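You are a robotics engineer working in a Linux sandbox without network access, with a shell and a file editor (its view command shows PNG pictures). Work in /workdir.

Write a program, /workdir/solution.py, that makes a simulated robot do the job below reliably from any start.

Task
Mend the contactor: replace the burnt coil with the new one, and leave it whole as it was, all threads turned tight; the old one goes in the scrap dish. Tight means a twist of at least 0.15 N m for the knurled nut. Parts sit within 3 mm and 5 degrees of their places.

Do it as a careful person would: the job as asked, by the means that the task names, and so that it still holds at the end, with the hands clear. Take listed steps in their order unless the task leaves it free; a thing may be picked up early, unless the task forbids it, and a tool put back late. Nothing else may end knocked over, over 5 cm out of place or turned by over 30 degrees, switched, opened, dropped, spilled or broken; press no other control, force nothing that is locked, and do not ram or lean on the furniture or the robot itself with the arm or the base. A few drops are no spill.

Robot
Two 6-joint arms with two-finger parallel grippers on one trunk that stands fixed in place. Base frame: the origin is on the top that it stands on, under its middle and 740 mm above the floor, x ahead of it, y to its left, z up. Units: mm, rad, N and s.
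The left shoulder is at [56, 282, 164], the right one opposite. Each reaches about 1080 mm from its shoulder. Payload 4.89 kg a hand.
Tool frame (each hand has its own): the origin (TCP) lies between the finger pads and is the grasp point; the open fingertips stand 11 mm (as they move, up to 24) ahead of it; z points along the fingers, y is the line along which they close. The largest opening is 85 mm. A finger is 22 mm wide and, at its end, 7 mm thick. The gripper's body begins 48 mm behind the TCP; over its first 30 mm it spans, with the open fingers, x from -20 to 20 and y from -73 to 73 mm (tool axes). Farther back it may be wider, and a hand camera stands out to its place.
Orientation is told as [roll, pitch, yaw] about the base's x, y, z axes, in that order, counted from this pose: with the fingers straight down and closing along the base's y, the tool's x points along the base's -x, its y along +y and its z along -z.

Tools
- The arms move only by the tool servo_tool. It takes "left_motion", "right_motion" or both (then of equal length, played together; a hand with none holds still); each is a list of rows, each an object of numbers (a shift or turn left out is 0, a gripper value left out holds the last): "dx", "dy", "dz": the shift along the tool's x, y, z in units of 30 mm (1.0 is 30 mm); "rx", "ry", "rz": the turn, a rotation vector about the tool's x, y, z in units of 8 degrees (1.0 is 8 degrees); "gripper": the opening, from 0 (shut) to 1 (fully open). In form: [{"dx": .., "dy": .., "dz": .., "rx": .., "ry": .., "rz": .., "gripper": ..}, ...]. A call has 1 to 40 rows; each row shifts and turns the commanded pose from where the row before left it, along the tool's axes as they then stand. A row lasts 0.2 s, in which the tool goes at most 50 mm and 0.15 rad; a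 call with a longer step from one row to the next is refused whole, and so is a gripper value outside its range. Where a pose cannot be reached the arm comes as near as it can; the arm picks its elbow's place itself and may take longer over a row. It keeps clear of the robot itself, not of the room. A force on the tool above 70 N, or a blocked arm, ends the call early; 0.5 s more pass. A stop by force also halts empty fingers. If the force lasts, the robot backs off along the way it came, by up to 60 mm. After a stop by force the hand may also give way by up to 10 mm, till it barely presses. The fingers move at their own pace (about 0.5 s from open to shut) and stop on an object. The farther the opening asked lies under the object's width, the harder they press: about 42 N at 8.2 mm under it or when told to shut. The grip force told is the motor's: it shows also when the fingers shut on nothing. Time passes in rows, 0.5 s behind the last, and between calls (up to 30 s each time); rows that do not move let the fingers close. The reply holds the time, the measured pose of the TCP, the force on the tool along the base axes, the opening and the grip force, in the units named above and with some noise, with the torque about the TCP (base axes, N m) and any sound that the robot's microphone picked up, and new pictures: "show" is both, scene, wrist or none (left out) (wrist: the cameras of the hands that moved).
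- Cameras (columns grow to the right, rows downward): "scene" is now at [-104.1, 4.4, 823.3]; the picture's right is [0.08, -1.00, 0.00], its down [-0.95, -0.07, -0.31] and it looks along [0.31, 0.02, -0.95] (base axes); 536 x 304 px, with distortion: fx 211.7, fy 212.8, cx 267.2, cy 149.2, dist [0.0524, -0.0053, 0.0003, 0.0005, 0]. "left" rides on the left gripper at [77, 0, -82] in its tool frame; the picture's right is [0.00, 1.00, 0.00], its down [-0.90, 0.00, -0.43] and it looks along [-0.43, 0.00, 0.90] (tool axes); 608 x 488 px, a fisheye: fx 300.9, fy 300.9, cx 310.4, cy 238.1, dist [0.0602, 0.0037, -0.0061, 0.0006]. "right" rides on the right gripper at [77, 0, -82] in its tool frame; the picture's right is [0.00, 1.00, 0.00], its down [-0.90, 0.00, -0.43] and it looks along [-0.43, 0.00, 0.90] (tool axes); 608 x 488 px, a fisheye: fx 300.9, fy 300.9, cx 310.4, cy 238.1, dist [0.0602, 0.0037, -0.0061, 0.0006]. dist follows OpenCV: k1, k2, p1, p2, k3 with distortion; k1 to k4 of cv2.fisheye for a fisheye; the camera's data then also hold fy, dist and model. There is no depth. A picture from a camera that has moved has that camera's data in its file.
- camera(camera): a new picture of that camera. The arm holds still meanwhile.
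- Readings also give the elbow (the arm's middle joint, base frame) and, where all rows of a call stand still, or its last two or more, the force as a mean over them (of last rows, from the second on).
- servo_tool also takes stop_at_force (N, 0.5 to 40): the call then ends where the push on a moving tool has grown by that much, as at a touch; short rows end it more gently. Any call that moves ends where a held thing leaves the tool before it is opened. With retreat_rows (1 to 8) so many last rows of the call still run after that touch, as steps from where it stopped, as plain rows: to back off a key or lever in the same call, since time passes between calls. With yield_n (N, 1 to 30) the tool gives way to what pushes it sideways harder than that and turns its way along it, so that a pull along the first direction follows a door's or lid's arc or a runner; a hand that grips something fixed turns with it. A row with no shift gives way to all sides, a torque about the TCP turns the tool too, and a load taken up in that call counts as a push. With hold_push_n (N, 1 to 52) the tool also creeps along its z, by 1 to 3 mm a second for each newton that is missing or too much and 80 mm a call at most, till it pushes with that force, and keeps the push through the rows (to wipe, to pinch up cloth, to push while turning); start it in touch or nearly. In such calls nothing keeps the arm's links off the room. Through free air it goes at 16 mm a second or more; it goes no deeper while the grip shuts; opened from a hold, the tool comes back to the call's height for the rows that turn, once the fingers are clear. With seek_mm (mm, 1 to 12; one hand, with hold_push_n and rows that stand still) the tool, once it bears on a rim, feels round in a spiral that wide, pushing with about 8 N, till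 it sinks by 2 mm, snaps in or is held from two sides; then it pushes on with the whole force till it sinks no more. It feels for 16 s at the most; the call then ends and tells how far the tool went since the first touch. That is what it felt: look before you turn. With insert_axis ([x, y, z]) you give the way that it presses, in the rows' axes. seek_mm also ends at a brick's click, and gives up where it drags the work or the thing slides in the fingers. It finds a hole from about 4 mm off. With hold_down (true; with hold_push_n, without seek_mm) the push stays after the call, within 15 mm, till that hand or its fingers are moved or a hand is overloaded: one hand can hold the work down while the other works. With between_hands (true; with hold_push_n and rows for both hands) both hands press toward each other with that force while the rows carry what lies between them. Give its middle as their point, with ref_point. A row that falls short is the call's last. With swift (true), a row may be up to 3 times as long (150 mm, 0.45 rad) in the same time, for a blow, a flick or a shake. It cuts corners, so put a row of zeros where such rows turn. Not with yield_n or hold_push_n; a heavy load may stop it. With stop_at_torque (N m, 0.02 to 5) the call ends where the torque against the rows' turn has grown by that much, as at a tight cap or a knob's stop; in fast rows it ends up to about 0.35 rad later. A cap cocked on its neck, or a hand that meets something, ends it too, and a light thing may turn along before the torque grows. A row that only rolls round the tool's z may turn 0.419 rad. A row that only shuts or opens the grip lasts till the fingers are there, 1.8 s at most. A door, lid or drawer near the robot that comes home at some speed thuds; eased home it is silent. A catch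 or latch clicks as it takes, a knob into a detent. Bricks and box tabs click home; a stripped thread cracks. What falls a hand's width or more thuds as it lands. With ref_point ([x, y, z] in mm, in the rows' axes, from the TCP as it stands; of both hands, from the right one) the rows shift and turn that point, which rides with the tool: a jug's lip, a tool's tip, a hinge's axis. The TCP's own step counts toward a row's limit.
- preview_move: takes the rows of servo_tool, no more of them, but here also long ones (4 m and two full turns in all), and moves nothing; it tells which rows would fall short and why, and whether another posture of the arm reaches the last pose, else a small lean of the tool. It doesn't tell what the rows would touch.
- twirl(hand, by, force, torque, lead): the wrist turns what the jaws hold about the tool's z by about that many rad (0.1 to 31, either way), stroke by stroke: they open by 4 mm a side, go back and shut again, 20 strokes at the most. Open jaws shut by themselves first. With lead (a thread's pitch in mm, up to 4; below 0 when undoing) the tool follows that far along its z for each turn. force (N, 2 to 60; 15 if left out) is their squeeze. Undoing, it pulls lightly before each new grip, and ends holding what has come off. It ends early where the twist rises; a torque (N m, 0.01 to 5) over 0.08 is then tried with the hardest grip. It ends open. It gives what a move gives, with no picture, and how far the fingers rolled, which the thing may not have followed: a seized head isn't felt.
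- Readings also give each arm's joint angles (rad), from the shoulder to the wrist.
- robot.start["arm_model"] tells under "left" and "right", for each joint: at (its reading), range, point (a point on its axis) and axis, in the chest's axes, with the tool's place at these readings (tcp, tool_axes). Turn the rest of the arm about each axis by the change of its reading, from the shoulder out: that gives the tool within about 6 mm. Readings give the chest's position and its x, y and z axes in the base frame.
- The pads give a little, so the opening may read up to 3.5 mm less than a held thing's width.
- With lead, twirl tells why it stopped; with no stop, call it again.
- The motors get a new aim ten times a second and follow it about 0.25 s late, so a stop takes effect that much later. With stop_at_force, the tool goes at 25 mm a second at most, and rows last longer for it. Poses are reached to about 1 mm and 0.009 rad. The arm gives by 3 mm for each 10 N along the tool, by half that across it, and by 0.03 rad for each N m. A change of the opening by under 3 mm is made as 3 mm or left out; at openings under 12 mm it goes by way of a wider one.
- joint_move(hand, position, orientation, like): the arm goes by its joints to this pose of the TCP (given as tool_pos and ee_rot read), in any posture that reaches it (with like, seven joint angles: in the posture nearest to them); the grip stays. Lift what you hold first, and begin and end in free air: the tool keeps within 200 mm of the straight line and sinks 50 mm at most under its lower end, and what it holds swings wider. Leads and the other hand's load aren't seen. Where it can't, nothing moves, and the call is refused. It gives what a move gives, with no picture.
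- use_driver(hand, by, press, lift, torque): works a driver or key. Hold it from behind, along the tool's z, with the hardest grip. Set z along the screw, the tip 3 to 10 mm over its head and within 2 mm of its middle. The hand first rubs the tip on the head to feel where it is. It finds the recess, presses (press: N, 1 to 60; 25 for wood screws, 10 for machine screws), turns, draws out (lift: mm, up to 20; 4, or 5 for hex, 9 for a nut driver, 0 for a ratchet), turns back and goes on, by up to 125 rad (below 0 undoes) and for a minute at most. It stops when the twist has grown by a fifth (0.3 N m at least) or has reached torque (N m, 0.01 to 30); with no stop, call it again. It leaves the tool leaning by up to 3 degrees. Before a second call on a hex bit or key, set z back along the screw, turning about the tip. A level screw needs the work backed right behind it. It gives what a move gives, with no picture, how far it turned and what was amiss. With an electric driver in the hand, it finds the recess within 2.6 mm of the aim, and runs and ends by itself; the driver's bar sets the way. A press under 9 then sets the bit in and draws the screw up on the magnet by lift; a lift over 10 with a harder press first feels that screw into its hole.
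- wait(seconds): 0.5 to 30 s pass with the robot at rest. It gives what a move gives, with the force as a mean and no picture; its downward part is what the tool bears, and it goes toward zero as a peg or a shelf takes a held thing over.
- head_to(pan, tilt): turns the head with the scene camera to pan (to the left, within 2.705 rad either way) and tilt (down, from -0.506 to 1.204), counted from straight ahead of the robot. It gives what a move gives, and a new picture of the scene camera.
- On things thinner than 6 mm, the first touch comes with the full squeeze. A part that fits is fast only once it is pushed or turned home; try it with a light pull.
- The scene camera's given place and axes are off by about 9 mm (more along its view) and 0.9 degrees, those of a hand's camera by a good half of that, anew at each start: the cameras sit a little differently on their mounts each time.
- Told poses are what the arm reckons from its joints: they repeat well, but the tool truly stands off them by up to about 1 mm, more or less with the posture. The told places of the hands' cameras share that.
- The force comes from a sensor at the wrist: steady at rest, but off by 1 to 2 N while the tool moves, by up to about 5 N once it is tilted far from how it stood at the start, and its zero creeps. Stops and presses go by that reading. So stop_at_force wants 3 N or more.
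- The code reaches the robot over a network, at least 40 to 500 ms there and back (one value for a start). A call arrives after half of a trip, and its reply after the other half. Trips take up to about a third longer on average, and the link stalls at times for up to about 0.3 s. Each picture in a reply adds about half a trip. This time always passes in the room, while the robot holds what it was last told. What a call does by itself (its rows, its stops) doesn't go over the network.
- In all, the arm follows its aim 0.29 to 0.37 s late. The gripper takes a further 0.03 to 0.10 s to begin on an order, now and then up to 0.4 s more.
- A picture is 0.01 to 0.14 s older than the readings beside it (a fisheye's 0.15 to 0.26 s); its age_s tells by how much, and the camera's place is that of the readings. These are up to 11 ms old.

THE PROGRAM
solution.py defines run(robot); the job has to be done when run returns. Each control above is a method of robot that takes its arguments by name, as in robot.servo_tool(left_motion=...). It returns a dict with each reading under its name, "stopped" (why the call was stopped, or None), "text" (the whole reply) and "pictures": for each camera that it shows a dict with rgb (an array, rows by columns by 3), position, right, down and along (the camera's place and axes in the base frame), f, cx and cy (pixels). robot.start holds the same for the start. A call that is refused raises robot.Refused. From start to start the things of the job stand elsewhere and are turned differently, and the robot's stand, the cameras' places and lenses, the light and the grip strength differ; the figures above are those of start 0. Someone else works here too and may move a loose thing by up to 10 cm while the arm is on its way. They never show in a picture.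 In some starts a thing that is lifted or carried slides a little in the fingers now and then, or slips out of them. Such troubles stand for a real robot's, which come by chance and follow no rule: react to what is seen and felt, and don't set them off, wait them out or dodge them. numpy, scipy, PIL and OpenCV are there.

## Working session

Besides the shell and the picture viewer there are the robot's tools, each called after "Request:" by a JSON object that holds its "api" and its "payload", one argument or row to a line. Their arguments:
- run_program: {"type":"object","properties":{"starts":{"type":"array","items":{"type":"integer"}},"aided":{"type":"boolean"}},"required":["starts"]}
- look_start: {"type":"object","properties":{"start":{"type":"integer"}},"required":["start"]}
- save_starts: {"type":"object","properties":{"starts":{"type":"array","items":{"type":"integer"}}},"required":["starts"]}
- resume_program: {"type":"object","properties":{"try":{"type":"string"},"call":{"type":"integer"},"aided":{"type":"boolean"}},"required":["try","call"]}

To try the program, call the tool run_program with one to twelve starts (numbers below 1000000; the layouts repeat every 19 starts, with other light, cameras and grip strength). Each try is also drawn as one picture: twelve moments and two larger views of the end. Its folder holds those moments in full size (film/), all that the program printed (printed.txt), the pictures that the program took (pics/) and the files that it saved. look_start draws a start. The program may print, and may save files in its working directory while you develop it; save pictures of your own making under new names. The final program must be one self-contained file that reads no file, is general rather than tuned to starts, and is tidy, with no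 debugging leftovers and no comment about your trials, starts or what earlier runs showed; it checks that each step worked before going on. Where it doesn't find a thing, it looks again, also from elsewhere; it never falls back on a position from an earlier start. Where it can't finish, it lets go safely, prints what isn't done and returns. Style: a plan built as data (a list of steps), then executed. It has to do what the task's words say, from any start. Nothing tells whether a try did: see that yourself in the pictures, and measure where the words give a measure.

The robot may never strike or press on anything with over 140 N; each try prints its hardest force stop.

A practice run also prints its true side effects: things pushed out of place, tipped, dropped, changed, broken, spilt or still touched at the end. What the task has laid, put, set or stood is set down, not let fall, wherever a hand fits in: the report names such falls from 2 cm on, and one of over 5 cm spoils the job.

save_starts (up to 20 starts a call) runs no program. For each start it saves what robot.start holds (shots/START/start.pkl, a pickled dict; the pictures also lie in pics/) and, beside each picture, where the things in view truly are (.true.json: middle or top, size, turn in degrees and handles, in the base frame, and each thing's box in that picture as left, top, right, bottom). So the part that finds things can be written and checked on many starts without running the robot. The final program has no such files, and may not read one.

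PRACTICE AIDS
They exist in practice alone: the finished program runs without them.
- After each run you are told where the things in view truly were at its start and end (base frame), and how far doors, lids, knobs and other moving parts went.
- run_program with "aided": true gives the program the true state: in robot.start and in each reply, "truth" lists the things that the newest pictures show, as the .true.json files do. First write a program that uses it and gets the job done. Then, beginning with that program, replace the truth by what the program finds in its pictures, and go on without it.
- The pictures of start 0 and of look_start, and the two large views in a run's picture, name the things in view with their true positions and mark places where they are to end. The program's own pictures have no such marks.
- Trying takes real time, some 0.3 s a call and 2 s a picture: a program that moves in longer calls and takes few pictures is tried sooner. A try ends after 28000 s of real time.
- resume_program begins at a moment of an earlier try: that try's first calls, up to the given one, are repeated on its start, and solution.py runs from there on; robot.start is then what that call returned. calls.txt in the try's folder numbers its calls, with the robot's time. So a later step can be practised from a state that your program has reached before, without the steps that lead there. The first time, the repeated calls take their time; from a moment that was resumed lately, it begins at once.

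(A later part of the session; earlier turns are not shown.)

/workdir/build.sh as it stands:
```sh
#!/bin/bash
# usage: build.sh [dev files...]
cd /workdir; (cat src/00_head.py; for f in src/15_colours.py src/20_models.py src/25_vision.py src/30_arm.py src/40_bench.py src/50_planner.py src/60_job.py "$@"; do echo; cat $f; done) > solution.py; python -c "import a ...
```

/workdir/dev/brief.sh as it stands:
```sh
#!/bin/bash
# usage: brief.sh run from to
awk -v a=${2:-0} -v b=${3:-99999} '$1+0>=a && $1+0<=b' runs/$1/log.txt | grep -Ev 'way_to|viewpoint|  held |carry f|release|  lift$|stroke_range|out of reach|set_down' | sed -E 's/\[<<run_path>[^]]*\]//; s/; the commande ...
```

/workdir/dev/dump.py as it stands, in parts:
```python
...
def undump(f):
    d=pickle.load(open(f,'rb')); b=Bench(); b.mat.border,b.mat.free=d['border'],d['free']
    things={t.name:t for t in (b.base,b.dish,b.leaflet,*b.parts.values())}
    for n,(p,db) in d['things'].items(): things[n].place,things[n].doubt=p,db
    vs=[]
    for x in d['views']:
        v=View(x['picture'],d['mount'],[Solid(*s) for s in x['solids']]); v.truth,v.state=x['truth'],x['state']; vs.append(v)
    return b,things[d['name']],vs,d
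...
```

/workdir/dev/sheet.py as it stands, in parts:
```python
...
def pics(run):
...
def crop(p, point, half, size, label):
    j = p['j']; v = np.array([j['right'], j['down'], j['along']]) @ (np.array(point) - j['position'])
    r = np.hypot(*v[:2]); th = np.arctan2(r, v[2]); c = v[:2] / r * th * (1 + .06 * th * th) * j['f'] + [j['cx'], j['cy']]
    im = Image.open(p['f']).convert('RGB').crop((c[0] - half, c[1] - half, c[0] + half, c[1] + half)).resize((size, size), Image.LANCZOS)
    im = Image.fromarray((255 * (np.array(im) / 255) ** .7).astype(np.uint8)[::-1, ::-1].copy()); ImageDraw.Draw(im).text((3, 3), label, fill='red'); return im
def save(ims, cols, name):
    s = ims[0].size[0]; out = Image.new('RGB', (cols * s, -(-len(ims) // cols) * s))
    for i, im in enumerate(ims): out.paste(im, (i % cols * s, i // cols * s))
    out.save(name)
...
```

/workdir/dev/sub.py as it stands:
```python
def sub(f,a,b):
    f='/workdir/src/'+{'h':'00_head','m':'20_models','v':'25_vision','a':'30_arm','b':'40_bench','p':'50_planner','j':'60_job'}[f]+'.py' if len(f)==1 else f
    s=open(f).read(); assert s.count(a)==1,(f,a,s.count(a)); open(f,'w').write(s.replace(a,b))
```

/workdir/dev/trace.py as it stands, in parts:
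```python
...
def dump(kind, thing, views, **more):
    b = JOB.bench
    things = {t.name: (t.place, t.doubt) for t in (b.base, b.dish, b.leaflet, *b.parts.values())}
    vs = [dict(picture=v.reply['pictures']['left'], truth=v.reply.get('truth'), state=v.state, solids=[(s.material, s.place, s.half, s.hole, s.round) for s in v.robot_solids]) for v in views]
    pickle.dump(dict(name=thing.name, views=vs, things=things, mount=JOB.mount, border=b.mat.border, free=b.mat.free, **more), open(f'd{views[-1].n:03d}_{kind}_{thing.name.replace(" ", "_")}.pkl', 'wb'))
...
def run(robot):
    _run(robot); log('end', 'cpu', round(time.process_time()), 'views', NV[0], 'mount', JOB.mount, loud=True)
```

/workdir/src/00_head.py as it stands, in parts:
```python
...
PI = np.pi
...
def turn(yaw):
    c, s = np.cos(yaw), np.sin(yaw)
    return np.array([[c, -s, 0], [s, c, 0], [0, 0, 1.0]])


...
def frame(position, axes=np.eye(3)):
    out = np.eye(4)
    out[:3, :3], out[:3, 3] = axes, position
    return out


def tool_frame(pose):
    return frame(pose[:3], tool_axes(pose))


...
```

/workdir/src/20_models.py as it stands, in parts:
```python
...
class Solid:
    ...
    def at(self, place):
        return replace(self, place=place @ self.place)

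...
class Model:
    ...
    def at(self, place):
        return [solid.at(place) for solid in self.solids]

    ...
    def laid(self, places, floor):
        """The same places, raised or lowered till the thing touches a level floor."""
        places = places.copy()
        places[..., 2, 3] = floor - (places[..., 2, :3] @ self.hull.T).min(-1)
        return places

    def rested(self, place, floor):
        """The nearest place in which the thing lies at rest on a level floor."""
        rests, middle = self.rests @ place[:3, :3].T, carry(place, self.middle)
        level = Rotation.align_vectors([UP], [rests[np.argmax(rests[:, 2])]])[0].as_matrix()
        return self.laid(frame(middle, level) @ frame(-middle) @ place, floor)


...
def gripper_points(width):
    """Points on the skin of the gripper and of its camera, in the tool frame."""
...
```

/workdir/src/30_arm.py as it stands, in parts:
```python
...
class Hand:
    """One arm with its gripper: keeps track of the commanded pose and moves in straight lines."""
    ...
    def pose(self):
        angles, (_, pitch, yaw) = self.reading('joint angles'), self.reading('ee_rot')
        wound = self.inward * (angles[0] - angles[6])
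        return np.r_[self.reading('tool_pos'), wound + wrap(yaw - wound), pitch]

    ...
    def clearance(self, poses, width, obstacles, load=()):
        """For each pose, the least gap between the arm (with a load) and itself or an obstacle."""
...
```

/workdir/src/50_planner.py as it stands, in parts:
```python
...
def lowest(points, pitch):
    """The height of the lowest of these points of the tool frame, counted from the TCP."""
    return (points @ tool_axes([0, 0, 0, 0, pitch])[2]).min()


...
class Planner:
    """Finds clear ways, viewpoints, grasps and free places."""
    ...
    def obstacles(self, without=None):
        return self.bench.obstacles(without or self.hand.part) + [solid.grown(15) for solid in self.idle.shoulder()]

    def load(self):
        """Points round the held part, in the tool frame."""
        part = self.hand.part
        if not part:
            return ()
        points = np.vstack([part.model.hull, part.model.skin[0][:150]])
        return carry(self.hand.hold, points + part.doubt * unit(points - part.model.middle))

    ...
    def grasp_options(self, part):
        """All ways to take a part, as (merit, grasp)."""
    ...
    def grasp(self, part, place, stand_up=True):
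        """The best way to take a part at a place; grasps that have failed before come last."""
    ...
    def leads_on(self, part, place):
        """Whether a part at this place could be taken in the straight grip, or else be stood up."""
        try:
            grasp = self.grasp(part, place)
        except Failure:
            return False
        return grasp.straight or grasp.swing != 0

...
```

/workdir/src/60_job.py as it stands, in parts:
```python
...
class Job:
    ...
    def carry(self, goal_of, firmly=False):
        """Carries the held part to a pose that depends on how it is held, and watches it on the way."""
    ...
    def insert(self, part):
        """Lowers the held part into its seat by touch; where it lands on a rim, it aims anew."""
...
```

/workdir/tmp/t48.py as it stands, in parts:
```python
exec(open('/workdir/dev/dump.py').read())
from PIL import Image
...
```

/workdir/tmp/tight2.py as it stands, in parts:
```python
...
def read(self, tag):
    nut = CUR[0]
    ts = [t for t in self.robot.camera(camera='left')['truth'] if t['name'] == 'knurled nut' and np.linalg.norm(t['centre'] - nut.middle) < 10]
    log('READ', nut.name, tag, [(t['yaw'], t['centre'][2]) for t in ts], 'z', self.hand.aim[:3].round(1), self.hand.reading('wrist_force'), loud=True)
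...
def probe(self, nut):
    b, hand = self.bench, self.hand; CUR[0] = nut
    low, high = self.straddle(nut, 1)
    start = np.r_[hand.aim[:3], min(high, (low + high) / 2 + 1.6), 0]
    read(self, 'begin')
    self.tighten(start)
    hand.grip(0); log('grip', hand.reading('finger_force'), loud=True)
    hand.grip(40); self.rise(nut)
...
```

View /workdir/tmp/inner.png

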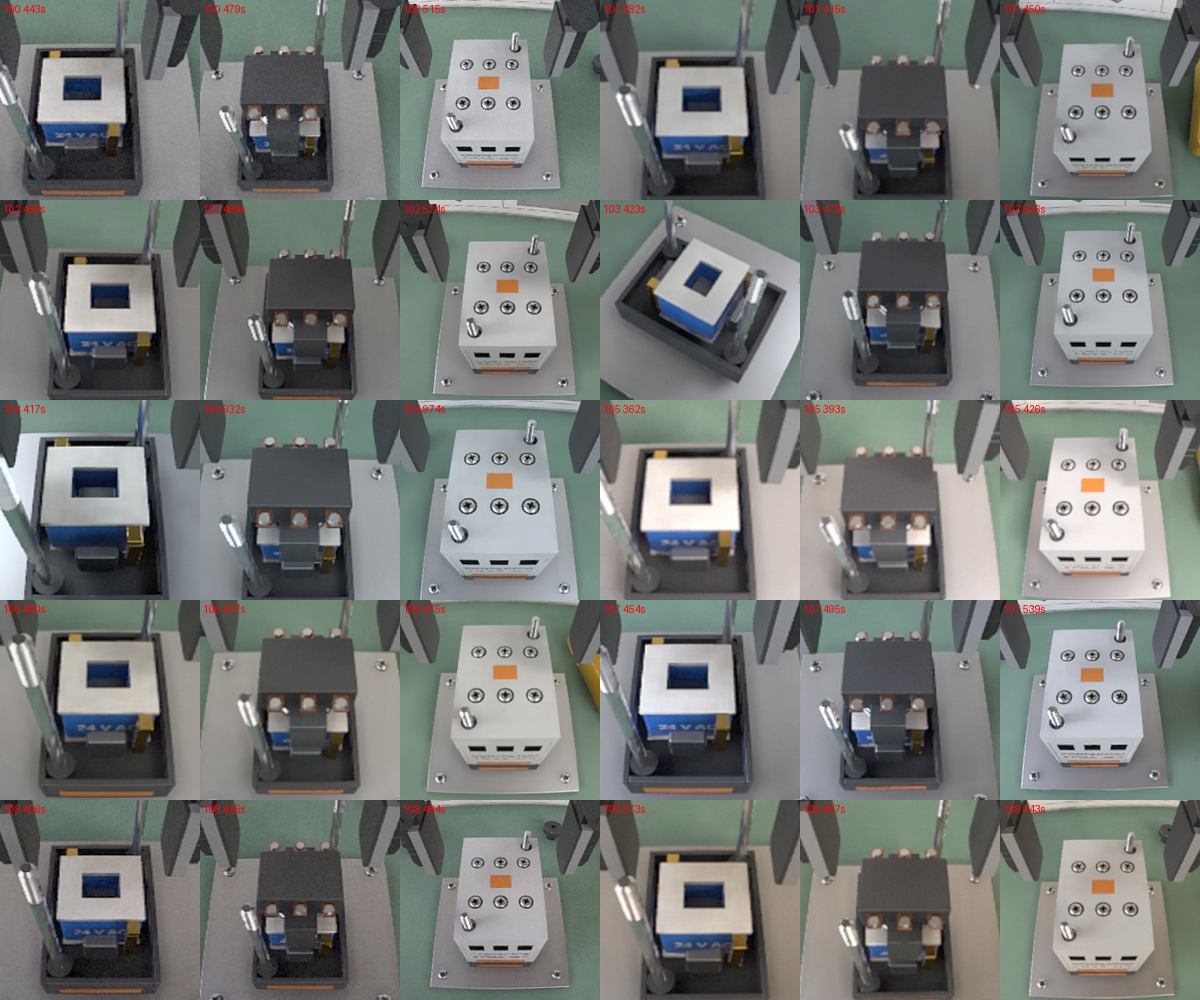

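View /workdir/tmp/span.png

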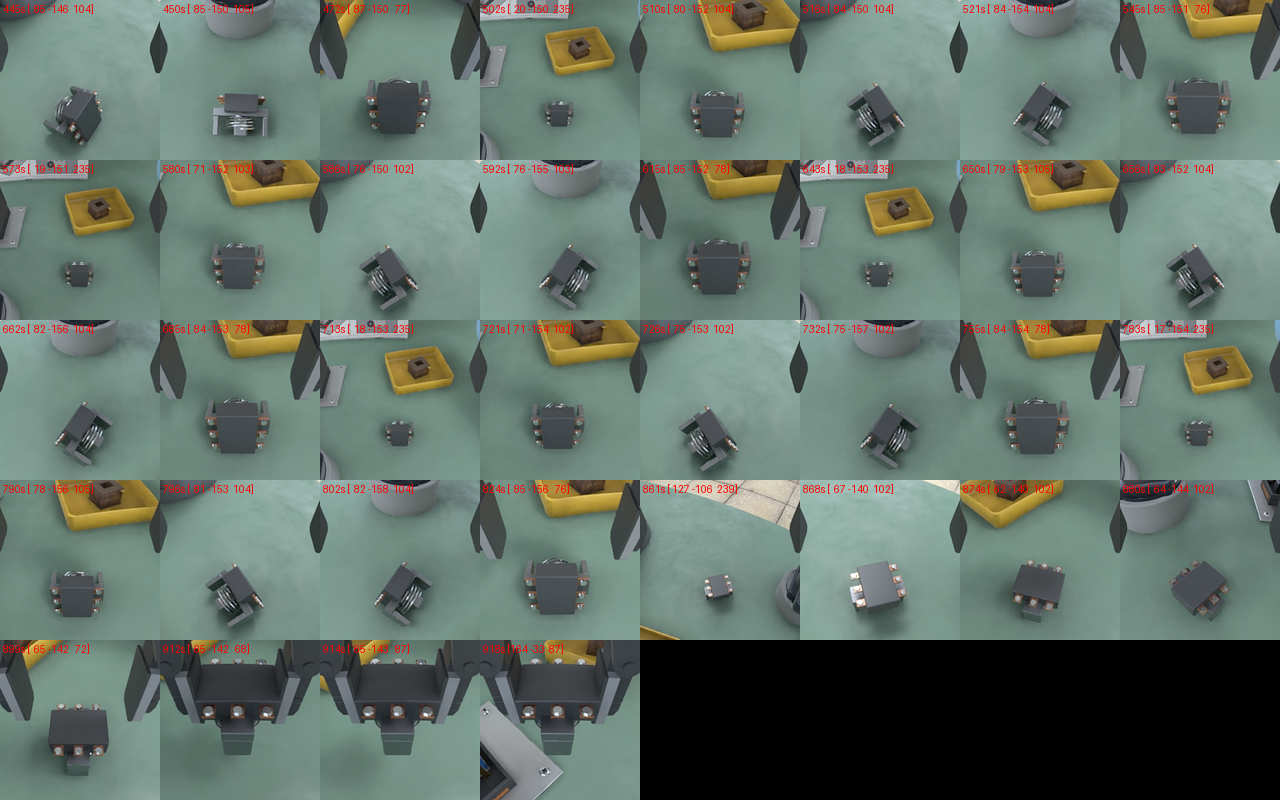

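```bash
cd /workdir && cp solution.py old/solution_032.py && python dev/sheet.py span 032_start104 296 442 && cp tmp/span.png tmp/span104.png && python - <<'E'
import subprocess
from PIL import Image
ims=[]
for r,a,b in (('102',300,445),('103',345,470),('109',405,535)):
    subprocess.run(['python','dev/sheet.py','span',f'032_start{r}',str(a),str(b)]); ims.append(Image.open('tmp/span.png').copy())
out=Image.new('RGB',(1280,sum(i.size[1]+8 for i in ims))); y=0
for i in ims: out.paste(i,(0,y)); y+=i.size[1]+8
out.save('tmp/span.png'); print(out.size)
E
./build.sh dev/trace.py
```

```text
(1280, 1304)
2087 solution.py
```

View /workdir/tmp/span104.png

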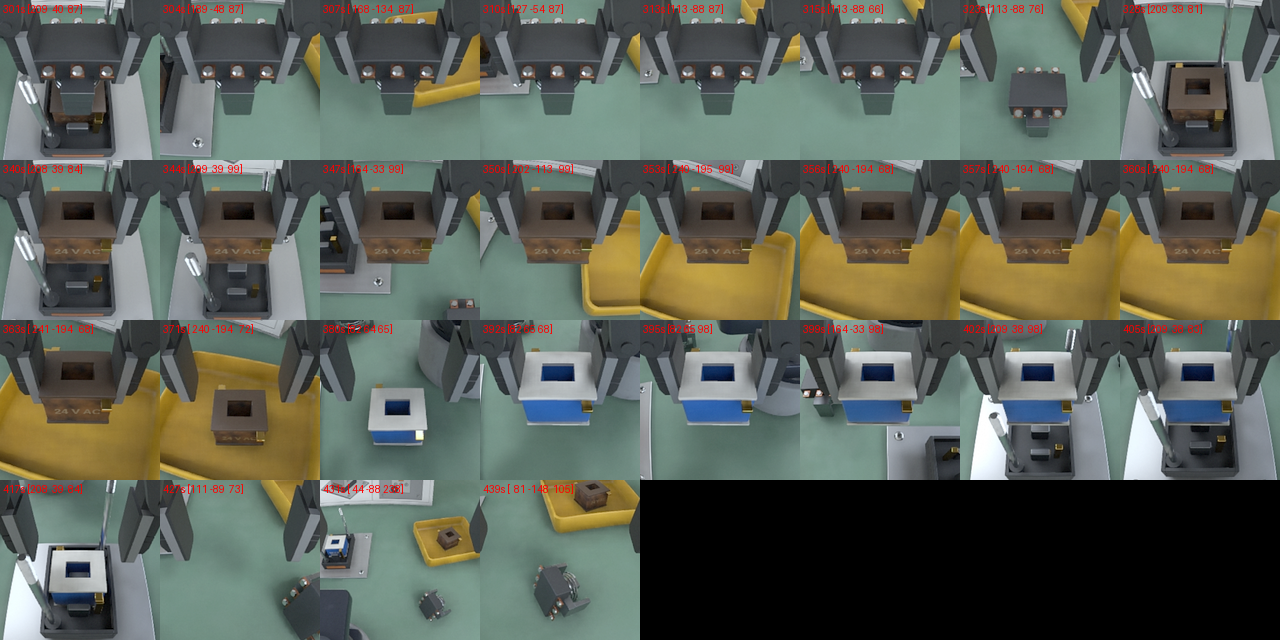

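View /workdir/tmp/span.png

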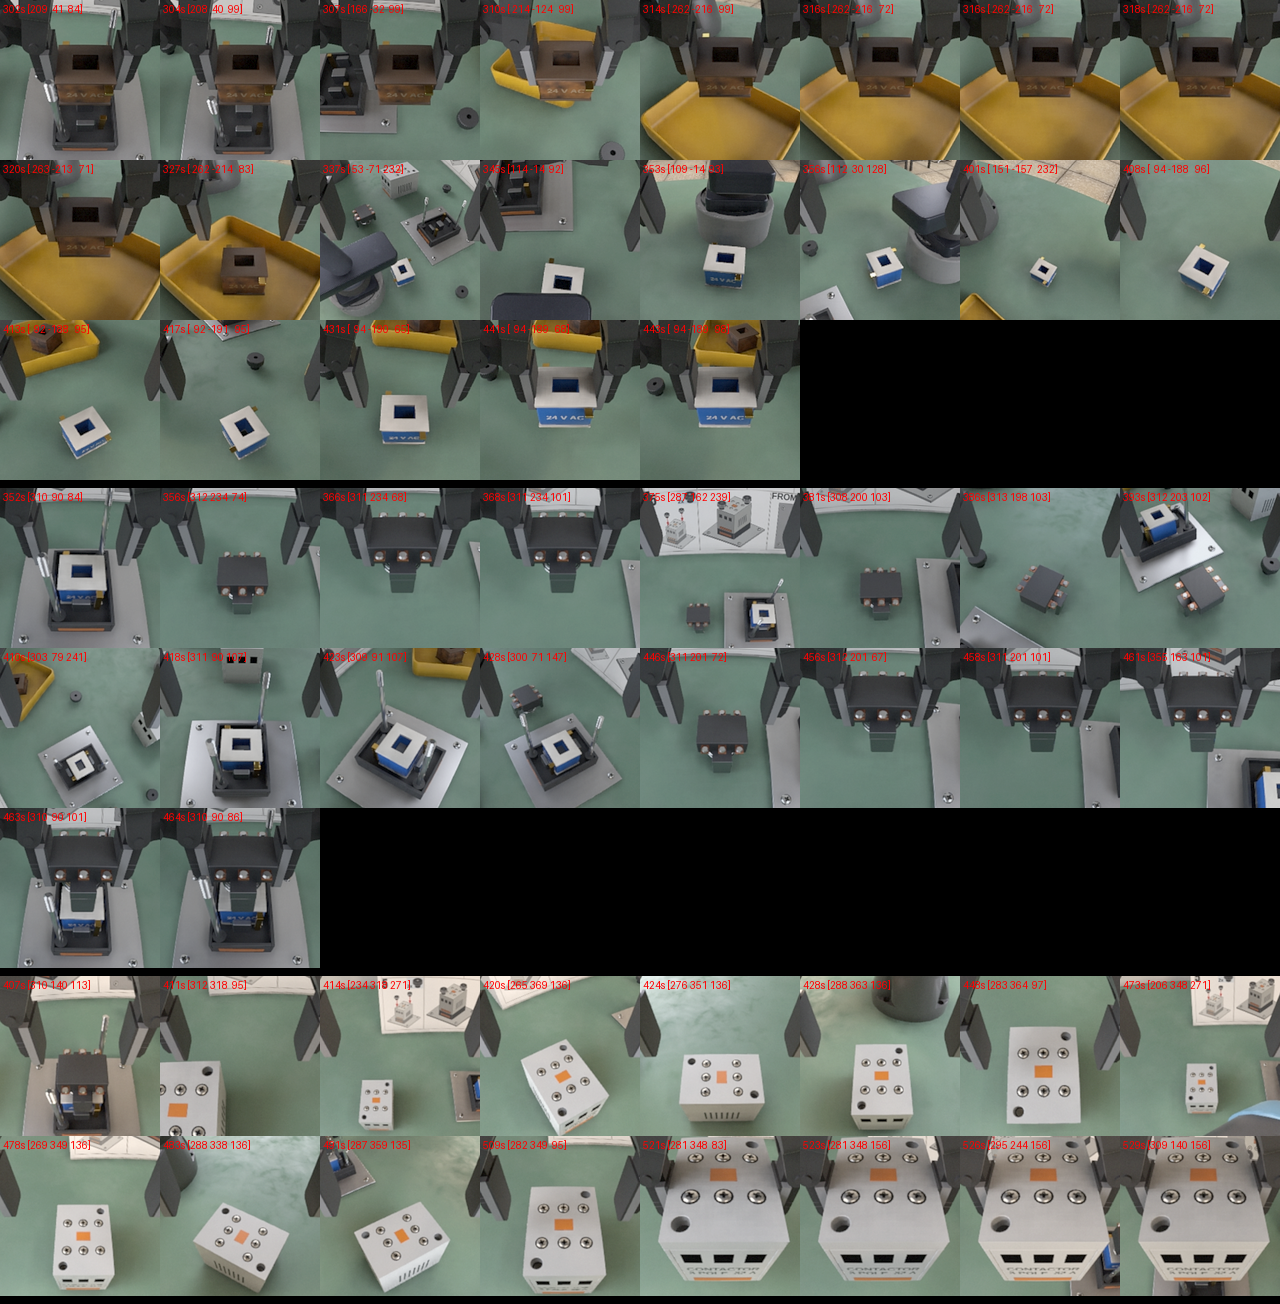

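Request:
{"api": "run_program", "payload": {
  "starts": [104],
  "aided": true
}}

```text
start 104: the program ran to its end; ended at 1145 s after 460 calls; force stops 0; side effects: none; picture: runs/033_start104/film.png
truly, at the start (base frame, mm): new coil middle [83.0, 65.0, 14.0], turned -10.0 degrees; contactor cover middle [210.0, 40.0, 55.0], turned -90.0 degrees; knurled nut middle [179.0, 59.0, 95.0], turned -90.0 degrees; knurled nut middle [241.0, 21.0, 95.0], turned -90.0 degrees; con scrap top [243.0, -193.0, 4.0], turned -76.0 degrees; contactor leaflet middle [480.0, 33.0, 133.0], turned -92.0 degrees; scrap dish middle [243.0, -193.0, 14.0], turned -76.0 degrees
truly, at the end (base frame, mm): contactor cover middle [210.0, 39.0, 55.0], turned -90.0 degrees; knurled nut middle [179.0, 59.0, 95.0], turned -2.0 degrees; knurled nut middle [241.0, 21.0, 95.0], turned 152.0 degrees; burnt coil middle [242.0, -194.0, 18.0], turned -60.0 degrees; con scrap top [243.0, -193.0, 4.0], turned -76.0 degrees; scrap dish middle [243.0, -193.0, 14.0], turned -76.0 degrees; contactor leaflet middle [480.0, 33.0, 133.0], turned -92.0 degrees
The contactor is mended.
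1144.8 end cpu 54 views 88 mount [-0.79  0.82 19.55  0.   -0.   -0.  ]
```

```bash
cd /workdir && grep -E "new coil" runs/033_start104/log.txt | cut -c1-230; for r in 031_start47 020_start9 023_start38; do [ -f runs/$r/log.txt ] && grep -E "accept new coil" runs/$r/log.txt | cut -c1-200; done; echo; echo "last accept of the new coil in all traced runs:"; for f in runs/02[013]_*/log.txt runs/031*/log.txt; do echo -n "$(basename $(dirname $f) | sed 's/_start/:/')=$(grep -E 'accept new coil' $f | tail -1 | awk '{print $NF}') "; done
```

```text
  50.0  do find the dish and the new coil
  50.0   scan new coil [v1 v2] [250.   0.] 350 -> [S(P([82.3 64.8  0. ] yaw 80 tilt 0) c0.90 e0.33) S(P([82.3 64.7  0. ] yaw -100 tilt 0) c0.87 e0.32) S(P([79.9 63.3  0. ] yaw 169 tilt 0) c0.58 e0.17) S(P([596.1 273.3   0. ] yaw 1
 376.6  do put the new coil in
 376.6   take new coil
 376.6    grasp new coil P([82.3 64.8  0. ] yaw 80 tilt 0) True -> Grasp([82.32 64.79 33.   -1.75  0.  ] open 54 w 38 swing 0.00 True) (0.1s)
 384.9    accept new coil [v45] S(P([82.5 65.1 -0. ] yaw 80 tilt 0) c1.03 e0.47) True err [-0.5  0.1  0. ] true tilt 0 yaw 80.0
 396.9     held new coil v46 [-0.2 -0.3 33. ] tilt 0.1 c0.73 e0.48 c0.73 e0.48 w 38.1 err [-0.8  0.2  0. ] true tilt 0 yaw 80.0
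 396.9   insert new coil
 400.1     held new coil v47 [-0.  -0.5 33. ] tilt 0.2 c0.66 e0.47 c0.66 e0.47 w 38.1 err [-0.7 -0.2 -0.4] true tilt 0 yaw 80.0
 404.2     held new coil v48 [ 0.   0.7 32.6] tilt 0.2 c0.62 e0.35 c0.63 e0.35 w 38.1 err [-0.8 -0.6  0. ] true tilt 0 yaw 0.0
 407.3     held new coil v49 [ 0.3  0.5 32.7] tilt 0.3 c0.53 e0.39 c0.53 e0.39 w 38.1 err [-0.9 -0.8  0.5] true tilt 0 yaw 0.0
 409.9     held new coil v50 [-0.1  0.5 32.4] tilt 0.3 c0.49 e0.37 c0.49 e0.37 w 38.1 err [-1.  -0.8  0.5] true tilt 0 yaw 0.0
 422.1    accept new coil [v51] S(P([209.1  39.8  16. ] yaw -1 tilt 0) c0.76 e0.35) True err [-0.9 -0.2  0. ] true tilt 0 yaw 0.0
 359.3    accept new coil [v45] S(P([82.8 65.4  0. ] yaw 81 tilt 0) c1.03 e0.44) True err [-0.2  0.4  0. ] true tilt 0 yaw 80.0
 391.4    accept new coil [v51] S(P([208.9  40.4  16. ] yaw 1 tilt 0) c0.75 e0.30) True err [-1.1  0.4  0. ] true tilt 0 yaw 0.0
 362.8    accept new coil [v46] S(P([278.7 -17.8   0. ] yaw 8 tilt 0) c1.00 e0.49) True P([278.7 -17.8   0. ] yaw -172 tilt 0) 
 365.1    accept new coil [v47] S(P([278.5 -17.7   0. ] yaw -172 tilt 0) c1.03 e0.50) True P([278.5 -17.7   0. ] yaw -172 tilt 0) 
 400.8    accept new coil [v54] S(P([160.1  39.8  16. ] yaw 0 tilt 0) c0.75 e0.30) True P([160.1  39.8  16. ] yaw -180 tilt 0) 
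 404.0    accept new coil [v55] S(P([159.8  39.5  16. ] yaw -180 tilt 0) c0.75 e0.29) True P([159.8  39.5  16. ] yaw 0 tilt 0) 
 412.8    accept new coil [v56] S(P([160.   39.8  16. ] yaw 0 tilt 0) c0.80 e0.33) True P([160.   39.8  16. ] yaw 0 tilt 0) 
 437.3    accept new coil [v60] S(P([160.2  39.5  16. ] yaw 0 tilt 0) c0.81 e0.33) True P([160.2  39.5  16. ] yaw 0 tilt 0) 

last accept of the new coil in all traced runs:
020:1=0.0 020:13=0.0 020:14=0.0 020:15=0.0 020:16=0.0 020:17=0.0 020:18=0.0 020:19=0.0 020:2=0.0 020:20=0.0 020:21=0.0 020:22=0.0 021:23=0.0 021:24=0.0 021:25=0.0 021:26=0.0 021:27=0.0 021:28=1.0 021:29=0.0 021:30=-1.0 021:31=0.0 021:32=0.0 023:33=0.0 023:34=0.0 023:35=1.0 023:36=0.0 023:37=180) 023:38=0) 023:39=0.0 023:40=0.0 023:41=0.0 023:42=1.0 031:43=0.0 031:44=0.0 031:45=0.0 031:46=0.0 031:47=0.0 031:48=0.0 
```

```bash
cd /workdir && cat > tmp/c.py <<'E'
import sys; sys.argv=['x','span','032_start104','0','1e9']
src=open('dev/sheet.py').read().split("if sys.argv[1] == 'inner'")[0]; exec(src)
ps=pics('032_start104'); ims=[]
for p in ps:
    if round(p['t']) in (417,431,920,921,922,923,924,925,926,927,928,929,930,931,932):
        print(p['t'],p['tcp'].round(),np.round(p['j']['right'],2)); ims.append(crop(p,[210,40,30],30 if round(p['t'])==431 else 80,300,f"{p['t']:.0f}s"))
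save(ims[:4],4,'tmp/c.png')
E
python tmp/c.py; awk '$2>=450 && $2<=505' runs/032_start104/calls.txt | awk '{printf "%s %s %s; ", $1,$2,$4}'
```

```text
416.7 [208.  39.  84.] [-0. -1.  0.]
431.2 [ 44. -88. 238.] [0. 1. 0.]
921.1 [209.  39.  87.] [ 0.01  1.   -0.  ]
932.3 [210.  39. 114.] [ 0.01  1.   -0.  ]
222 450.1 servo_tool; 223 450.4 camera; 224 464.9 preview_move; 225 465.3 preview_move; 226 471.7 servo_tool; 227 472.1 camera; 228 474.1 servo_tool; 229 475.7 servo_tool; 230 477.3 servo_tool; 231 479.9 servo_tool; 232 481.9 servo_tool; 233 484.3 servo_tool; 234 484.9 preview_move; 235 485.3 preview_move; 236 485.7 preview_move; 237 487.2 servo_tool; 238 490.2 servo_tool; 239 494.7 servo_tool; 240 496.1 servo_tool; 241 498.1 servo_tool; 242 498.6 preview_move; 243 498.9 preview_move; 244 501.7 servo_tool; 245 502.1 camera; 
```

View /workdir/tmp/c.png

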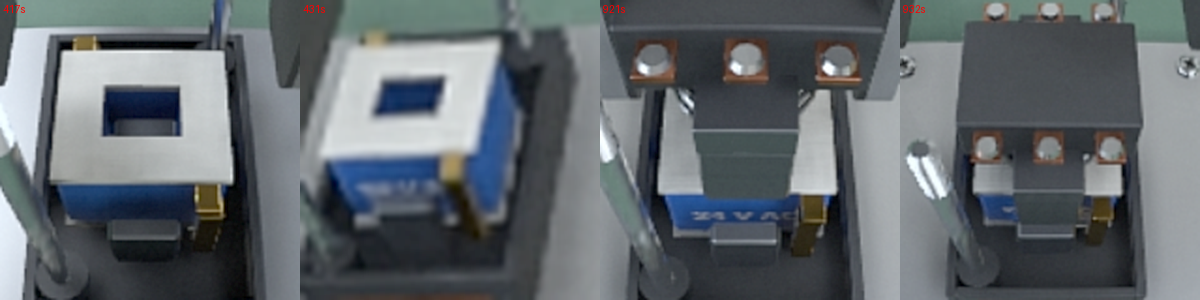

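```bash
cd /workdir && cat dev/mkresume.py; echo "SAVE='all'" > tmp/saveall.py; echo "PLAN = PLAN[:9]" > tmp/cut.py; ./build.sh tmp/saveall.py dev/trace.py tmp/cut.py
```

```text
# usage: mkresume.py dump.pkl first_step_words  -> tmp/resume.py
import sys,pickle,zlib,base64
d=pickle.load(open(sys.argv[1],'rb'))
start=pickle.load(open('/workdir/runs/019_start1/probe.pkl','rb'))[1]
s=dict(things={k:(None if p is None else p.tolist(),float(db)) for k,(p,db) in d['things'].items()},mount=d['mount'].tolist(),border=d['border'].tolist(),free=d['free'].tobytes(),name=d['name'],arm=start['arm_model'])
open('/workdir/tmp/resume.py','w').write(f'''
import zlib, base64
ST = pickle.loads(zlib.decompress(base64.b64decode({base64.b64encode(zlib.compress(pickle.dumps(s)))!r})))
_init2 = Job.__init__
def init2(self, robot):
    robot.start.setdefault('arm_model', ST['arm'])
    _init2(self, robot); b = self.bench
    for t in (b.base, b.dish, b.leaflet, *b.parts.values()):
        p, t.doubt = ST['things'][t.name]; t.place = None if p is None else np.array(p)
    b.parts[ST['name']].doubt = np.inf; b.parts[ST['name']].mishap = True
    self.mount[:] = ST['mount']; b.mat.border = np.array(ST['border']); b.mat.free = np.frombuffer(ST['free'], bool).reshape(240, 300).copy()
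    self.hand.reset()
Job.__init__ = init2
PLAN = PLAN[[s.words for s in PLAN].index({sys.argv[2]!r}):]
''')
2091 solution.py
```

Request:
{"api": "run_program", "payload": {
  "starts": [104],
  "aided": true
}}

```text
start 104: the program ran to its end; ended at 417 s after 203 calls; force stops 0; side effects: none; picture: runs/034_start104/film.png
truly, at the start (base frame, mm): new coil middle [83.0, 65.0, 14.0], turned -10.0 degrees; contactor cover middle [210.0, 40.0, 55.0], turned -90.0 degrees; knurled nut middle [179.0, 59.0, 95.0], turned -90.0 degrees; knurled nut middle [241.0, 21.0, 95.0], turned -90.0 degrees; con scrap top [243.0, -193.0, 4.0], turned -76.0 degrees; contactor leaflet middle [480.0, 33.0, 133.0], turned -92.0 degrees; scrap dish middle [243.0, -193.0, 14.0], turned -76.0 degrees
truly, at the end (base frame, mm): new coil middle [210.0, 40.0, 30.0], turned -90.0 degrees; armature middle [113.0, -89.0, 18.0], turned -90.0 degrees; contactor cover middle [210.0, 216.0, 31.0], turned -90.0 degrees; knurled nut middle [99.0, 154.0, 9.0], turned -114.0 degrees; knurled nut middle [321.0, 133.0, 9.0], turned -132.0 degrees; burnt coil middle [243.0, -193.0, 18.0], turned -60.0 degrees; con scrap top [243.0, -193.0, 4.0], turned -76.0 degrees; scrap dish middle [243.0, -193.0, 14.0], turned -76.0 degrees; contactor leaflet middle [480.0, 33.0, 133.0], turned -92.0 degrees
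The contactor is mended.
416.5 end cpu 33 views 51 mount [-0.75  0.95 19.66  0.   -0.   -0.  ]
```

```bash
cd /workdir && ls runs/034_start104/*.pkl | tail -3; awk '$2>=414 && $2<=432' runs/032_start104/calls.txt
```

```text
runs/034_start104/d049_held_new_coil.pkl
runs/034_start104/d050_held_new_coil.pkl
runs/034_start104/d051_locate_new_coil.pkl
201 414.6 s servo_tool
202 416.4 s servo_tool
203 416.7 s camera
204 417.7 s preview_move
205 418.4 s preview_move
206 426.4 s servo_tool
207 426.7 s camera
208 427.7 s preview_move
209 428.1 s preview_move
210 430.9 s servo_tool
211 431.2 s camera
```

```bash
cd /workdir && python dev/mkresume.py runs/034_start104/d051_locate_new_coil.pkl 'put the armature back' && sed -i "s/b.parts\[ST\['name'\]\].doubt = np.inf; b.parts\[ST\['name'\]\].mishap = True/b.parts['armature'].doubt = np.inf/" tmp/resume.py && echo "PLAN = PLAN[:1]" > tmp/cut.py && ./build.sh dev/trace.py tmp/resume.py tmp/cut.py
```

```text
2104 solution.py
```

Request:
{"api": "resume_program", "payload": {
  "try": "032_start104",
  "call": 207,
  "aided": true
}}

```text
start 104: the program ran to its end; ended at 797 s after 179 calls; force stops 0; side effects: none; picture: runs/035_start104/film.png
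truly, at the start (base frame, mm): new coil middle [83.0, 65.0, 14.0], turned -10.0 degrees; contactor cover middle [210.0, 40.0, 55.0], turned -90.0 degrees; knurled nut middle [179.0, 59.0, 95.0], turned -90.0 degrees; knurled nut middle [241.0, 21.0, 95.0], turned -90.0 degrees; con scrap top [243.0, -193.0, 4.0], turned -76.0 degrees; contactor leaflet middle [480.0, 33.0, 133.0], turned -92.0 degrees; scrap dish middle [243.0, -193.0, 14.0], turned -76.0 degrees
truly, at the end (base frame, mm): new coil middle [211.0, 39.0, 30.0], turned -91.0 degrees; armature middle [211.0, 39.0, 56.0], turned -91.0 degrees; contactor cover middle [210.0, 216.0, 31.0], turned -90.0 degrees; knurled nut middle [99.0, 155.0, 9.0], turned -122.0 degrees; knurled nut middle [321.0, 132.0, 9.0], turned -155.0 degrees; burnt coil middle [242.0, -194.0, 18.0], turned -61.0 degrees; con scrap top [243.0, -193.0, 4.0], turned -76.0 degrees; scrap dish middle [243.0, -193.0, 14.0], turned -76.0 degrees; contactor leaflet middle [480.0, 33.0, 133.0], turned -92.0 degrees
The contactor is mended.
796.1 end cpu 98 views 30 mount [-0.75  0.95 19.66  0.   -0.   -0.  ]
```

```bash
cd /workdir && bash dev/brief.sh 035_start104 | grep -v -E "scan|sight_freely" | cut -c1-210 | head -70; ls runs/035_start104
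```

```text
 428.1 do put the armature back
 431.8 examine armature P([ 93.7 -164.7 19.9] yaw -152 tilt 90) P([112.1 -88.7 0. ] yaw -0 tilt 0)
 450.9 accept armature [v2 v3 v4] S(P([ 95.7 -165.3 11.7] yaw 28 tilt 70) c0.79 e0.25) False err [-0.3 -0.4 -0.1] true tilt 71 yaw 28.0
 450.9 take armature
 450.9 grasp armature P([ 95.7 -165.3 11.7] yaw 28 tilt 70) True -> Grasp([ 87.69 -150.44 27.94 -1.08 0. ] open 64 w 48 swing 0.00 False)
 472.6 accept armature [v5] S(P([ 95.7 -165.1 11.7] yaw 28 tilt 70) c0.74 e0.24) True err [-0.3 -0.2 -0.1] true tilt 71 yaw 28.0
 480.8 lower 27.94 27.94 -> -0.14
 485.2 put_aside 0.00
 485.2 free_spot armature P([-16.9 -0. 16.2] yaw 90 tilt 110) 0.00 [ 87.73 -150.11 62.85] -> [ 87.73 -150.09 26.85 0. 0. ]
 495.3 lower 26.85 22.90 -> 0.95
 502.3 examine armature P([ 102.2 -152.1 19.9] yaw -91 tilt 90) P([ 103.6 -150.6 6.8] yaw 90 tilt 63)
 521.5 accept armature [v7 v8 v9] S(P([ 104.4 -151. 12.6] yaw 90 tilt 72) c0.75 e0.22) False err [-0.8 -0. 0.1] true tilt 71 yaw 90.0
 521.5 take armature
 521.5 grasp armature P([ 104.4 -151. 12.6] yaw 90 tilt 72) True -> Grasp([ 87.25 -151.05 28.11 -0. 0. ] open 64 w 48 swing 0.00 False)
 545.8 accept armature [v10] S(P([ 103.9 -150.8 12.6] yaw 90 tilt 72) c0.83 e0.24) True err [-1.3 0.1 0.1] true tilt 71 yaw 90.0
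 554.0 lower 28.11 28.11 -> -0.21
 558.3 put_aside 0.00
 558.3 free_spot armature P([-17.1 -0. 15.6] yaw 90 tilt 108) 0.00 [ 86.71 -151.05 63.33] -> [ 86.71 -151.04 27.33 -0. 0. ]
 567.4 lower 27.33 22.90 -> 0.77
 574.4 examine armature P([ 101.5 -152. 19.9] yaw -90 tilt 90) P([ 102.9 -151.1 6.8] yaw 90 tilt 63)
 593.6 accept armature [v12 v13 v14] S(P([ 103.8 -151.6 12.1] yaw 90 tilt 71) c0.73 e0.21) False err [-1.2 -0.6 0.1] true tilt 71 yaw 90.0
 593.6 take armature
 593.6 grasp armature P([ 103.8 -151.6 12.1] yaw 90 tilt 71) True -> Grasp([ 86.84 -151.58 28.19 0. 0. ] open 64 w 48 swing 0.00 False)
 617.1 accept armature [v15] S(P([ 103.9 -151.5 12.1] yaw 90 tilt 71) c0.74 e0.25) True err [-1.1 -0.6 0.1] true tilt 71 yaw 90.0
 625.3 lower 28.19 28.19 -> -0.09
 629.7 put_aside 0.00
 629.7 free_spot armature P([-17. 0. 16.1] yaw 90 tilt 109) 0.00 [ 86.89 -151.51 62.99] -> [ 86.89 -151.52 26.99 0. 0. ]
 638.6 lower 26.99 22.90 -> 1.51
 645.6 examine armature P([ 101.6 -152.7 19.9] yaw -91 tilt 90) P([ 102.7 -151.7 6.8] yaw 90 tilt 63)
 664.3 accept armature [v17 v18 v19] S(P([ 104.1 -151.9 6.8] yaw 89 tilt 63) c0.67 e0.17) False err [ 1.1 0.3 -2.9] true tilt 71 yaw 90.0
 664.3 take armature
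 664.3 grasp armature P([ 104.1 -151.9 6.8] yaw 89 tilt 63) True -> Grasp([ 88.12 -151.71 25.19 -0.01 0. ] open 64 w 48 swing 1.09 False)
 686.5 accept armature [v20] S(P([ 103.9 -151.8 6.8] yaw 90 tilt 63) c0.82 e0.19) True err [ 0.9 0.3 -2.9] true tilt 71 yaw 90.0
 694.7 lower 25.19 25.19 -> -0.49
 699.1 put_aside 1.09
 699.1 free_spot armature P([-16. 0. 18.4] yaw 90 tilt 117) 1.09 [ 87.84 -151.83 61.19] -> [ 65.51 -142.12 22.63 -2.36 1.09]
 715.2 lower 22.63 21.56 -> -1.63
 723.5 examine armature P([ 67.7 -138.4 0. ] yaw -46 tilt 0) P([ 71.3 -135.3 0. ] yaw -45 tilt 0)
 742.8 accept armature [v22 v23 v24] S(P([ 67.5 -139.1 -0. ] yaw -45 tilt 0) c0.85 e0.24) False err [-0.5 -0.1 0. ] true tilt 0 yaw -45.0
 742.8 take armature
 742.8 grasp armature P([ 67.5 -139.1 -0. ] yaw -45 tilt 0) True -> Grasp([ 67.5 -139.08 33. -0.79 0. ] open 56 w 40 swing 0.00 True)
 763.4 accept armature [v25] S(P([ 67.3 -138.7 -0. ] yaw -45 tilt 0) c0.87 e0.31) True err [-0.7 0.3 0. ] true tilt 0 yaw -45.0
 771.2 lower 33.00 33.00 -> -0.20
 775.6 insert armature
 792.7 lower 71.34 67.34 -> -0.34
 796.1 accept armature [v30] S(P([210.1 38.8 38. ] yaw -1 tilt 0) c0.52 e0.35) True err [-0.9 -0.2 0. ] true tilt 0 yaw -1.0
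 796.1 end cpu 98 views 30 mount [-0.75 0.95 19.66 0. -0. -0. ]
calls.txt
d001_scan_armature.pkl
d004_examine_armature.pkl
d006_scan_armature.pkl
d009_examine_armature.pkl
d011_scan_armature.pkl
d014_examine_armature.pkl
d016_scan_armature.pkl
d019_examine_armature.pkl
d021_scan_armature.pkl
d024_examine_armature.pkl
film
film.png
log.txt
pics
printed.txt
solution.py
```

```bash
cd /workdir && ls dev tmp/*.py | tr '\n' ' '; cat > tmp/g.py <<'E'
exec(open('/workdir/dev/dump.py').read())
import time
class R:
    start=dict(pickle.load(open('/workdir/runs/019_start1/probe.pkl','rb'))[1]); Refused=KeyError
    def preview_move(self,**k): return {'text':''}
b,th,vs,d=undump('runs/035_start104/d009_examine_armature.pkl')
r=R(); r.start.update(vs[0].state)
hand,idle=Hand(r,'left'),Hand(r,'right'); pl=Planner(hand,idle,b)
base=Planner.PITCHES
def lying(part,x,y,yaw,axis,tilt):
    ax=turn(yaw)@Rotation.from_euler(axis,tilt,degrees=True).as_matrix()
    return part.model.laid(frame([x,y,0],ax),0)
for pitches in (base,(0,0.15,-0.15)+base[1:]):
    Planner.PITCHES=pitches; t=time.time()
    for x,y in ((104,-151),(330,-40),(250,250)):
        out=[]
        for tilt in (63,68,71,74,78):
            row=''
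            for yaw in np.arange(8)*PI/4:
                try: g=pl.grasp(th,lying(th,x,y,yaw,'x',tilt)); row+='S' if g.swing else '.'
                except Failure: row+='x'
            out.append(f'{tilt}:{row}')
        print(x,y,*out)
    print(time.time()-t)
Planner.PITCHES=base
part=replace(th,place=lying(th,104,-151,PI/2,'x',71)); obst=pl.obstacles(th); around=obst+[s for s in part.model.at(part.place) if s.half.min()>.5]
for m,g in sorted(pl.grasp_options(part),key=lambda p:-p[0]):
    if g.swing and g.opening>60 and abs(g.pose[4])<.6:
        shut=gripper_points(round(g.width)); sw=tool_frame([0,0,0,0,g.pose[4]+g.swing])@g.hold
        print(round(m),g.pose,round(g.swing,2),'floor',round(g.pose[2]+lowest(shut,g.pose[4]),1),'fall',round(carry(sw,part.model.hull)[:,2].min()-lowest(shut,g.pose[4]+g.swing),1),'gap',hand.clearance(g.pose,g.opening,around).round(1))
E
OMP_NUM_THREADS=1 python tmp/g.py | head -42
```

```text
tmp/22_colours.py tmp/a.py tmp/c.py tmp/cfg.py tmp/cut.py tmp/e.py tmp/resume.py tmp/saveall.py tmp/t48.py tmp/tight.py tmp/tight2.py tmp/tight3.py  dev: b1.py b2.py b3.py base.py brief.sh bundle.py cal0.py colours.py drops.py dump.py e1.py e2.py e3.py e4.py e5.py e6.py e7.py e8.py e9.py lib.py m2.py meas.py mkresume.py probe.py regress.py sheet.py show.py sub.py t1.py t2.py t3.py t4.py t5.py t6.py trace.py u1.py u2.py u3.py u4.py u5.py u6.py u7.py u8.py u9.py util.py 104 -151 63:SSSSSSSS 68:..SSS..S 71:..SSS..S 74:..SSS..S 78:..SSS..S
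330 -40 63:.....SSS 68:.....SSS 71:.....SSS 74:.....SSS 78:.....SSS
250 250 63:..SSS... 68:..SS.... 71:..SS.... 74:..SS.... 78:..SS....
61.24964690208435
104 -151 63:SSSSSSSS 68:SSSSSSSS 71:SSSSSSSS 74:SSSSSSSS 78:..SSS..S
330 -40 63:.....SSS 68:.....SSS 71:.....SSS 74:.....SSS 78:.....SSS
250 250 63:..SSS... 68:..SS.... 71:..SS.... 74:..SS.... 78:..SS....
69.48421883583069
64 [ 122.09 -151.     18.78    0.      0.55] -1.24 floor -5.6 fall 4.4 gap [8.]
63 [ 122.09 -151.     18.78   -3.14   -0.55] 1.24 floor -5.6 fall 4.4 gap [2.5]
63 [ 127.21 -151.     15.64    0.      0.55] -1.24 floor -8.7 fall 0.5 gap [8.]
63 [ 116.98 -151.     21.92    0.      0.55] -1.24 floor -2.5 fall 8.2 gap [8.]
62 [ 121.63 -151.     18.99   -3.14   -0.3 ] 1.24 floor -5.0 fall 2.8 gap [8.]
61 [ 116.98 -151.     21.92   -3.14   -0.55] 1.24 floor -2.5 fall 8.2 gap [5.7]
61 [ 127.21 -151.     15.64   -3.14   -0.55] 1.24 floor -8.7 fall 0.5 gap [-0.]
60 [ 115.9  -151.     20.76   -3.14   -0.3 ] 1.24 floor -3.2 fall 7.6 gap [8.]
60 [ 127.36 -151.     17.22   -3.14   -0.3 ] 1.24 floor -6.8 fall -2.0 gap [8.]
60 [ 126.28 -151.     25.6     0.      0.55] -1.24 floor 1.2 fall -1.8 gap [8.]
58 [ 126.28 -151.     25.6    -3.14   -0.55] 1.24 floor 1.2 fall -1.8 gap [6.5]
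58 [ 131.39 -151.     22.46    0.      0.55] -1.24 floor -1.9 fall -5.6 gap [8.]
58 [ 121.16 -151.     28.74    0.      0.55] -1.24 floor 4.3 fall 2.0 gap [8.]
57 [ 123.99 -151.     26.63   -3.14   -0.3 ] 1.24 floor 2.6 fall -1.9 gap [8.]
56 [ 121.16 -151.     28.74   -3.14   -0.55] 1.24 floor 4.3 fall 2.0 gap [8.]
56 [ 131.39 -151.     22.46   -3.14   -0.55] 1.24 floor -1.9 fall -5.6 gap [3.4]
56 [ 129.41 -151.     30.71    0.      0.55] -1.24 floor 6.3 fall -6.4 gap [8.]
56 [ 118.26 -151.     28.41   -3.14   -0.3 ] 1.24 floor 4.4 fall 2.9 gap [8.]
56 [ 129.72 -151.     24.86   -3.14   -0.3 ] 1.24 floor 0.9 fall -6.8 gap [8.]
55 [ 129.41 -151.     30.71   -3.14   -0.55] 1.24 floor 6.3 fall -6.4 gap [8.]
54 [ 134.53 -151.     27.58    0.      0.55] -1.24 floor 3.2 fall -10.3 gap [8.]
54 [ 124.3  -151.     33.85    0.      0.55] -1.24 floor 9.5 fall -2.6 gap [8.]
54 [ 125.76 -151.     32.37   -3.14   -0.3 ] 1.24 floor 8.4 fall -5.5 gap [8.]
54 [ 131.5  -151.     34.12    0.      0.55] -1.24 floor 9.7 fall -9.5 gap [8.]
53 [ 124.3  -151.     33.85   -3.14   -0.55] 1.24 floor 9.5 fall -2.6 gap [8.]
53 [ 134.53 -151.     27.58   -3.14   -0.55] 1.24 floor 3.2 fall -10.3 gap [8.]
52 [ 131.5  -151.     34.12   -3.14   -0.55] 1.24 floor 9.7 fall -9.5 gap [8.]
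52 [ 120.03 -151.     34.14   -3.14   -0.3 ] 1.24 floor 10.1 fall -0.6 gap [8.]
52 [ 131.5  -151.     30.59   -3.14   -0.3 ] 1.24 floor 6.6 fall -10.3 gap [8.]
52 [ 136.62 -151.     30.99    0.      0.55] -1.24 floor 6.6 fall -13.3 gap [8.]
52 [ 126.39 -151.     37.26    0.      0.55] -1.24 floor 12.9 fall -5.7 gap [8.]
51 [ 126.95 -151.     36.19   -3.14   -0.3 ] 1.24 floor 12.2 fall -7.8 gap [8.]
50 [ 126.39 -151.     37.26   -3.14   -0.55] 1.24 floor 12.9 fall -5.7 gap [8.]
50 [ 136.62 -151.     30.99   -3.14   -0.55] 1.24 floor 6.6 fall -13.3 gap [8.]
```

```bash
cd /workdir && python - <<'E'
import sys; sys.path.insert(0,'dev')
from sub import sub
sub('p','PITCHES = (0, 0.3, -0.3,','PITCHES = (0, 0.15, -0.15, 0.3, -0.3,')
sub('p','''        useful = (pose for pose in poses if self.leads_on(part, model.rested(tool_frame(pose) @ hold, 0)))
''','''        useful = (pose for pose in poses if all(self.leads_on(part, settled(tool_frame(pose) @ hold, 0))
                                                for settled in (model.rested, model.laid)))
''')
E
./build.sh dev/trace.py tmp/resume.py tmp/cut.py; cat dev/drops.py tmp/cfg.py
```

```text
2105 solution.py

# ======== dev drops: lets a part go at a random moment over the contactor or the dish
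DROP = dict(rng=None, left={})
_play = Hand.play
def play(self, rows, **options):
    if DROP['rng'] is None:
        DROP['rng'] = np.random.default_rng(int(self.robot.start['pictures']['left']['rgb'].sum()) + SEED)
        keys = [(n, ph) for n in PARTS for ph in (0, 1) if (n, ph) not in (('new coil', 0), ('burnt coil', 1))]
        for i in DROP['rng'].permutation(len(keys))[:COUNT]: DROP['left'][keys[i]] = 1
    rng = DROP['rng']
    if self.part and JOB and not JOB.bench.base.doubt and rows and 'gripper' not in rows[0]:
        key = (self.part.name, DROP.get('phase', 0))
        if DROP['left'].get(key):
            start = self.pose
            goal = self.aim
            near = lambda p: np.hypot(*(p[:2] - JOB.bench.base.place[:2, 3])) < 85 or np.hypot(*(p[:2] - JOB.bench.dish.place[:2, 3])) < 75
            k = int(rng.integers(len(rows))) + 1
            share = k / len(rows)
            if near(start + share * (goal - start)) and rng.random() < (0.5 if len(rows) > 5 else 0.25):
                DROP['left'][key] = 0
                w = self.width
                some = [dict(r) for r in rows[:k + 3]] + [{}, {}]
                some[k - 1]['gripper'] = min((w + 6) / FULL_OPEN, 1)
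                _play(self, some); self.reply = self.robot.servo_tool(left_motion=[{'dz': -1.0}, {'gripper': 0.0}] if rng.random() < 2 else [])
                log('DROPPED', key, self.pose.round(), loud=True)
                raise Failure('dropped on purpose')
    return _play(self, rows, **options)
Hand.play = play
_do = Job.do
def do(self, step):
    if step.action is Job.fit or 'new coil' == step.part: DROP['phase'] = 1
    return _do(self, step)
Job.do = do
SEED, COUNT, PARTS = 1, 3, ['near nut', 'far nut', 'cover', 'armature', 'burnt coil', 'new coil']
```

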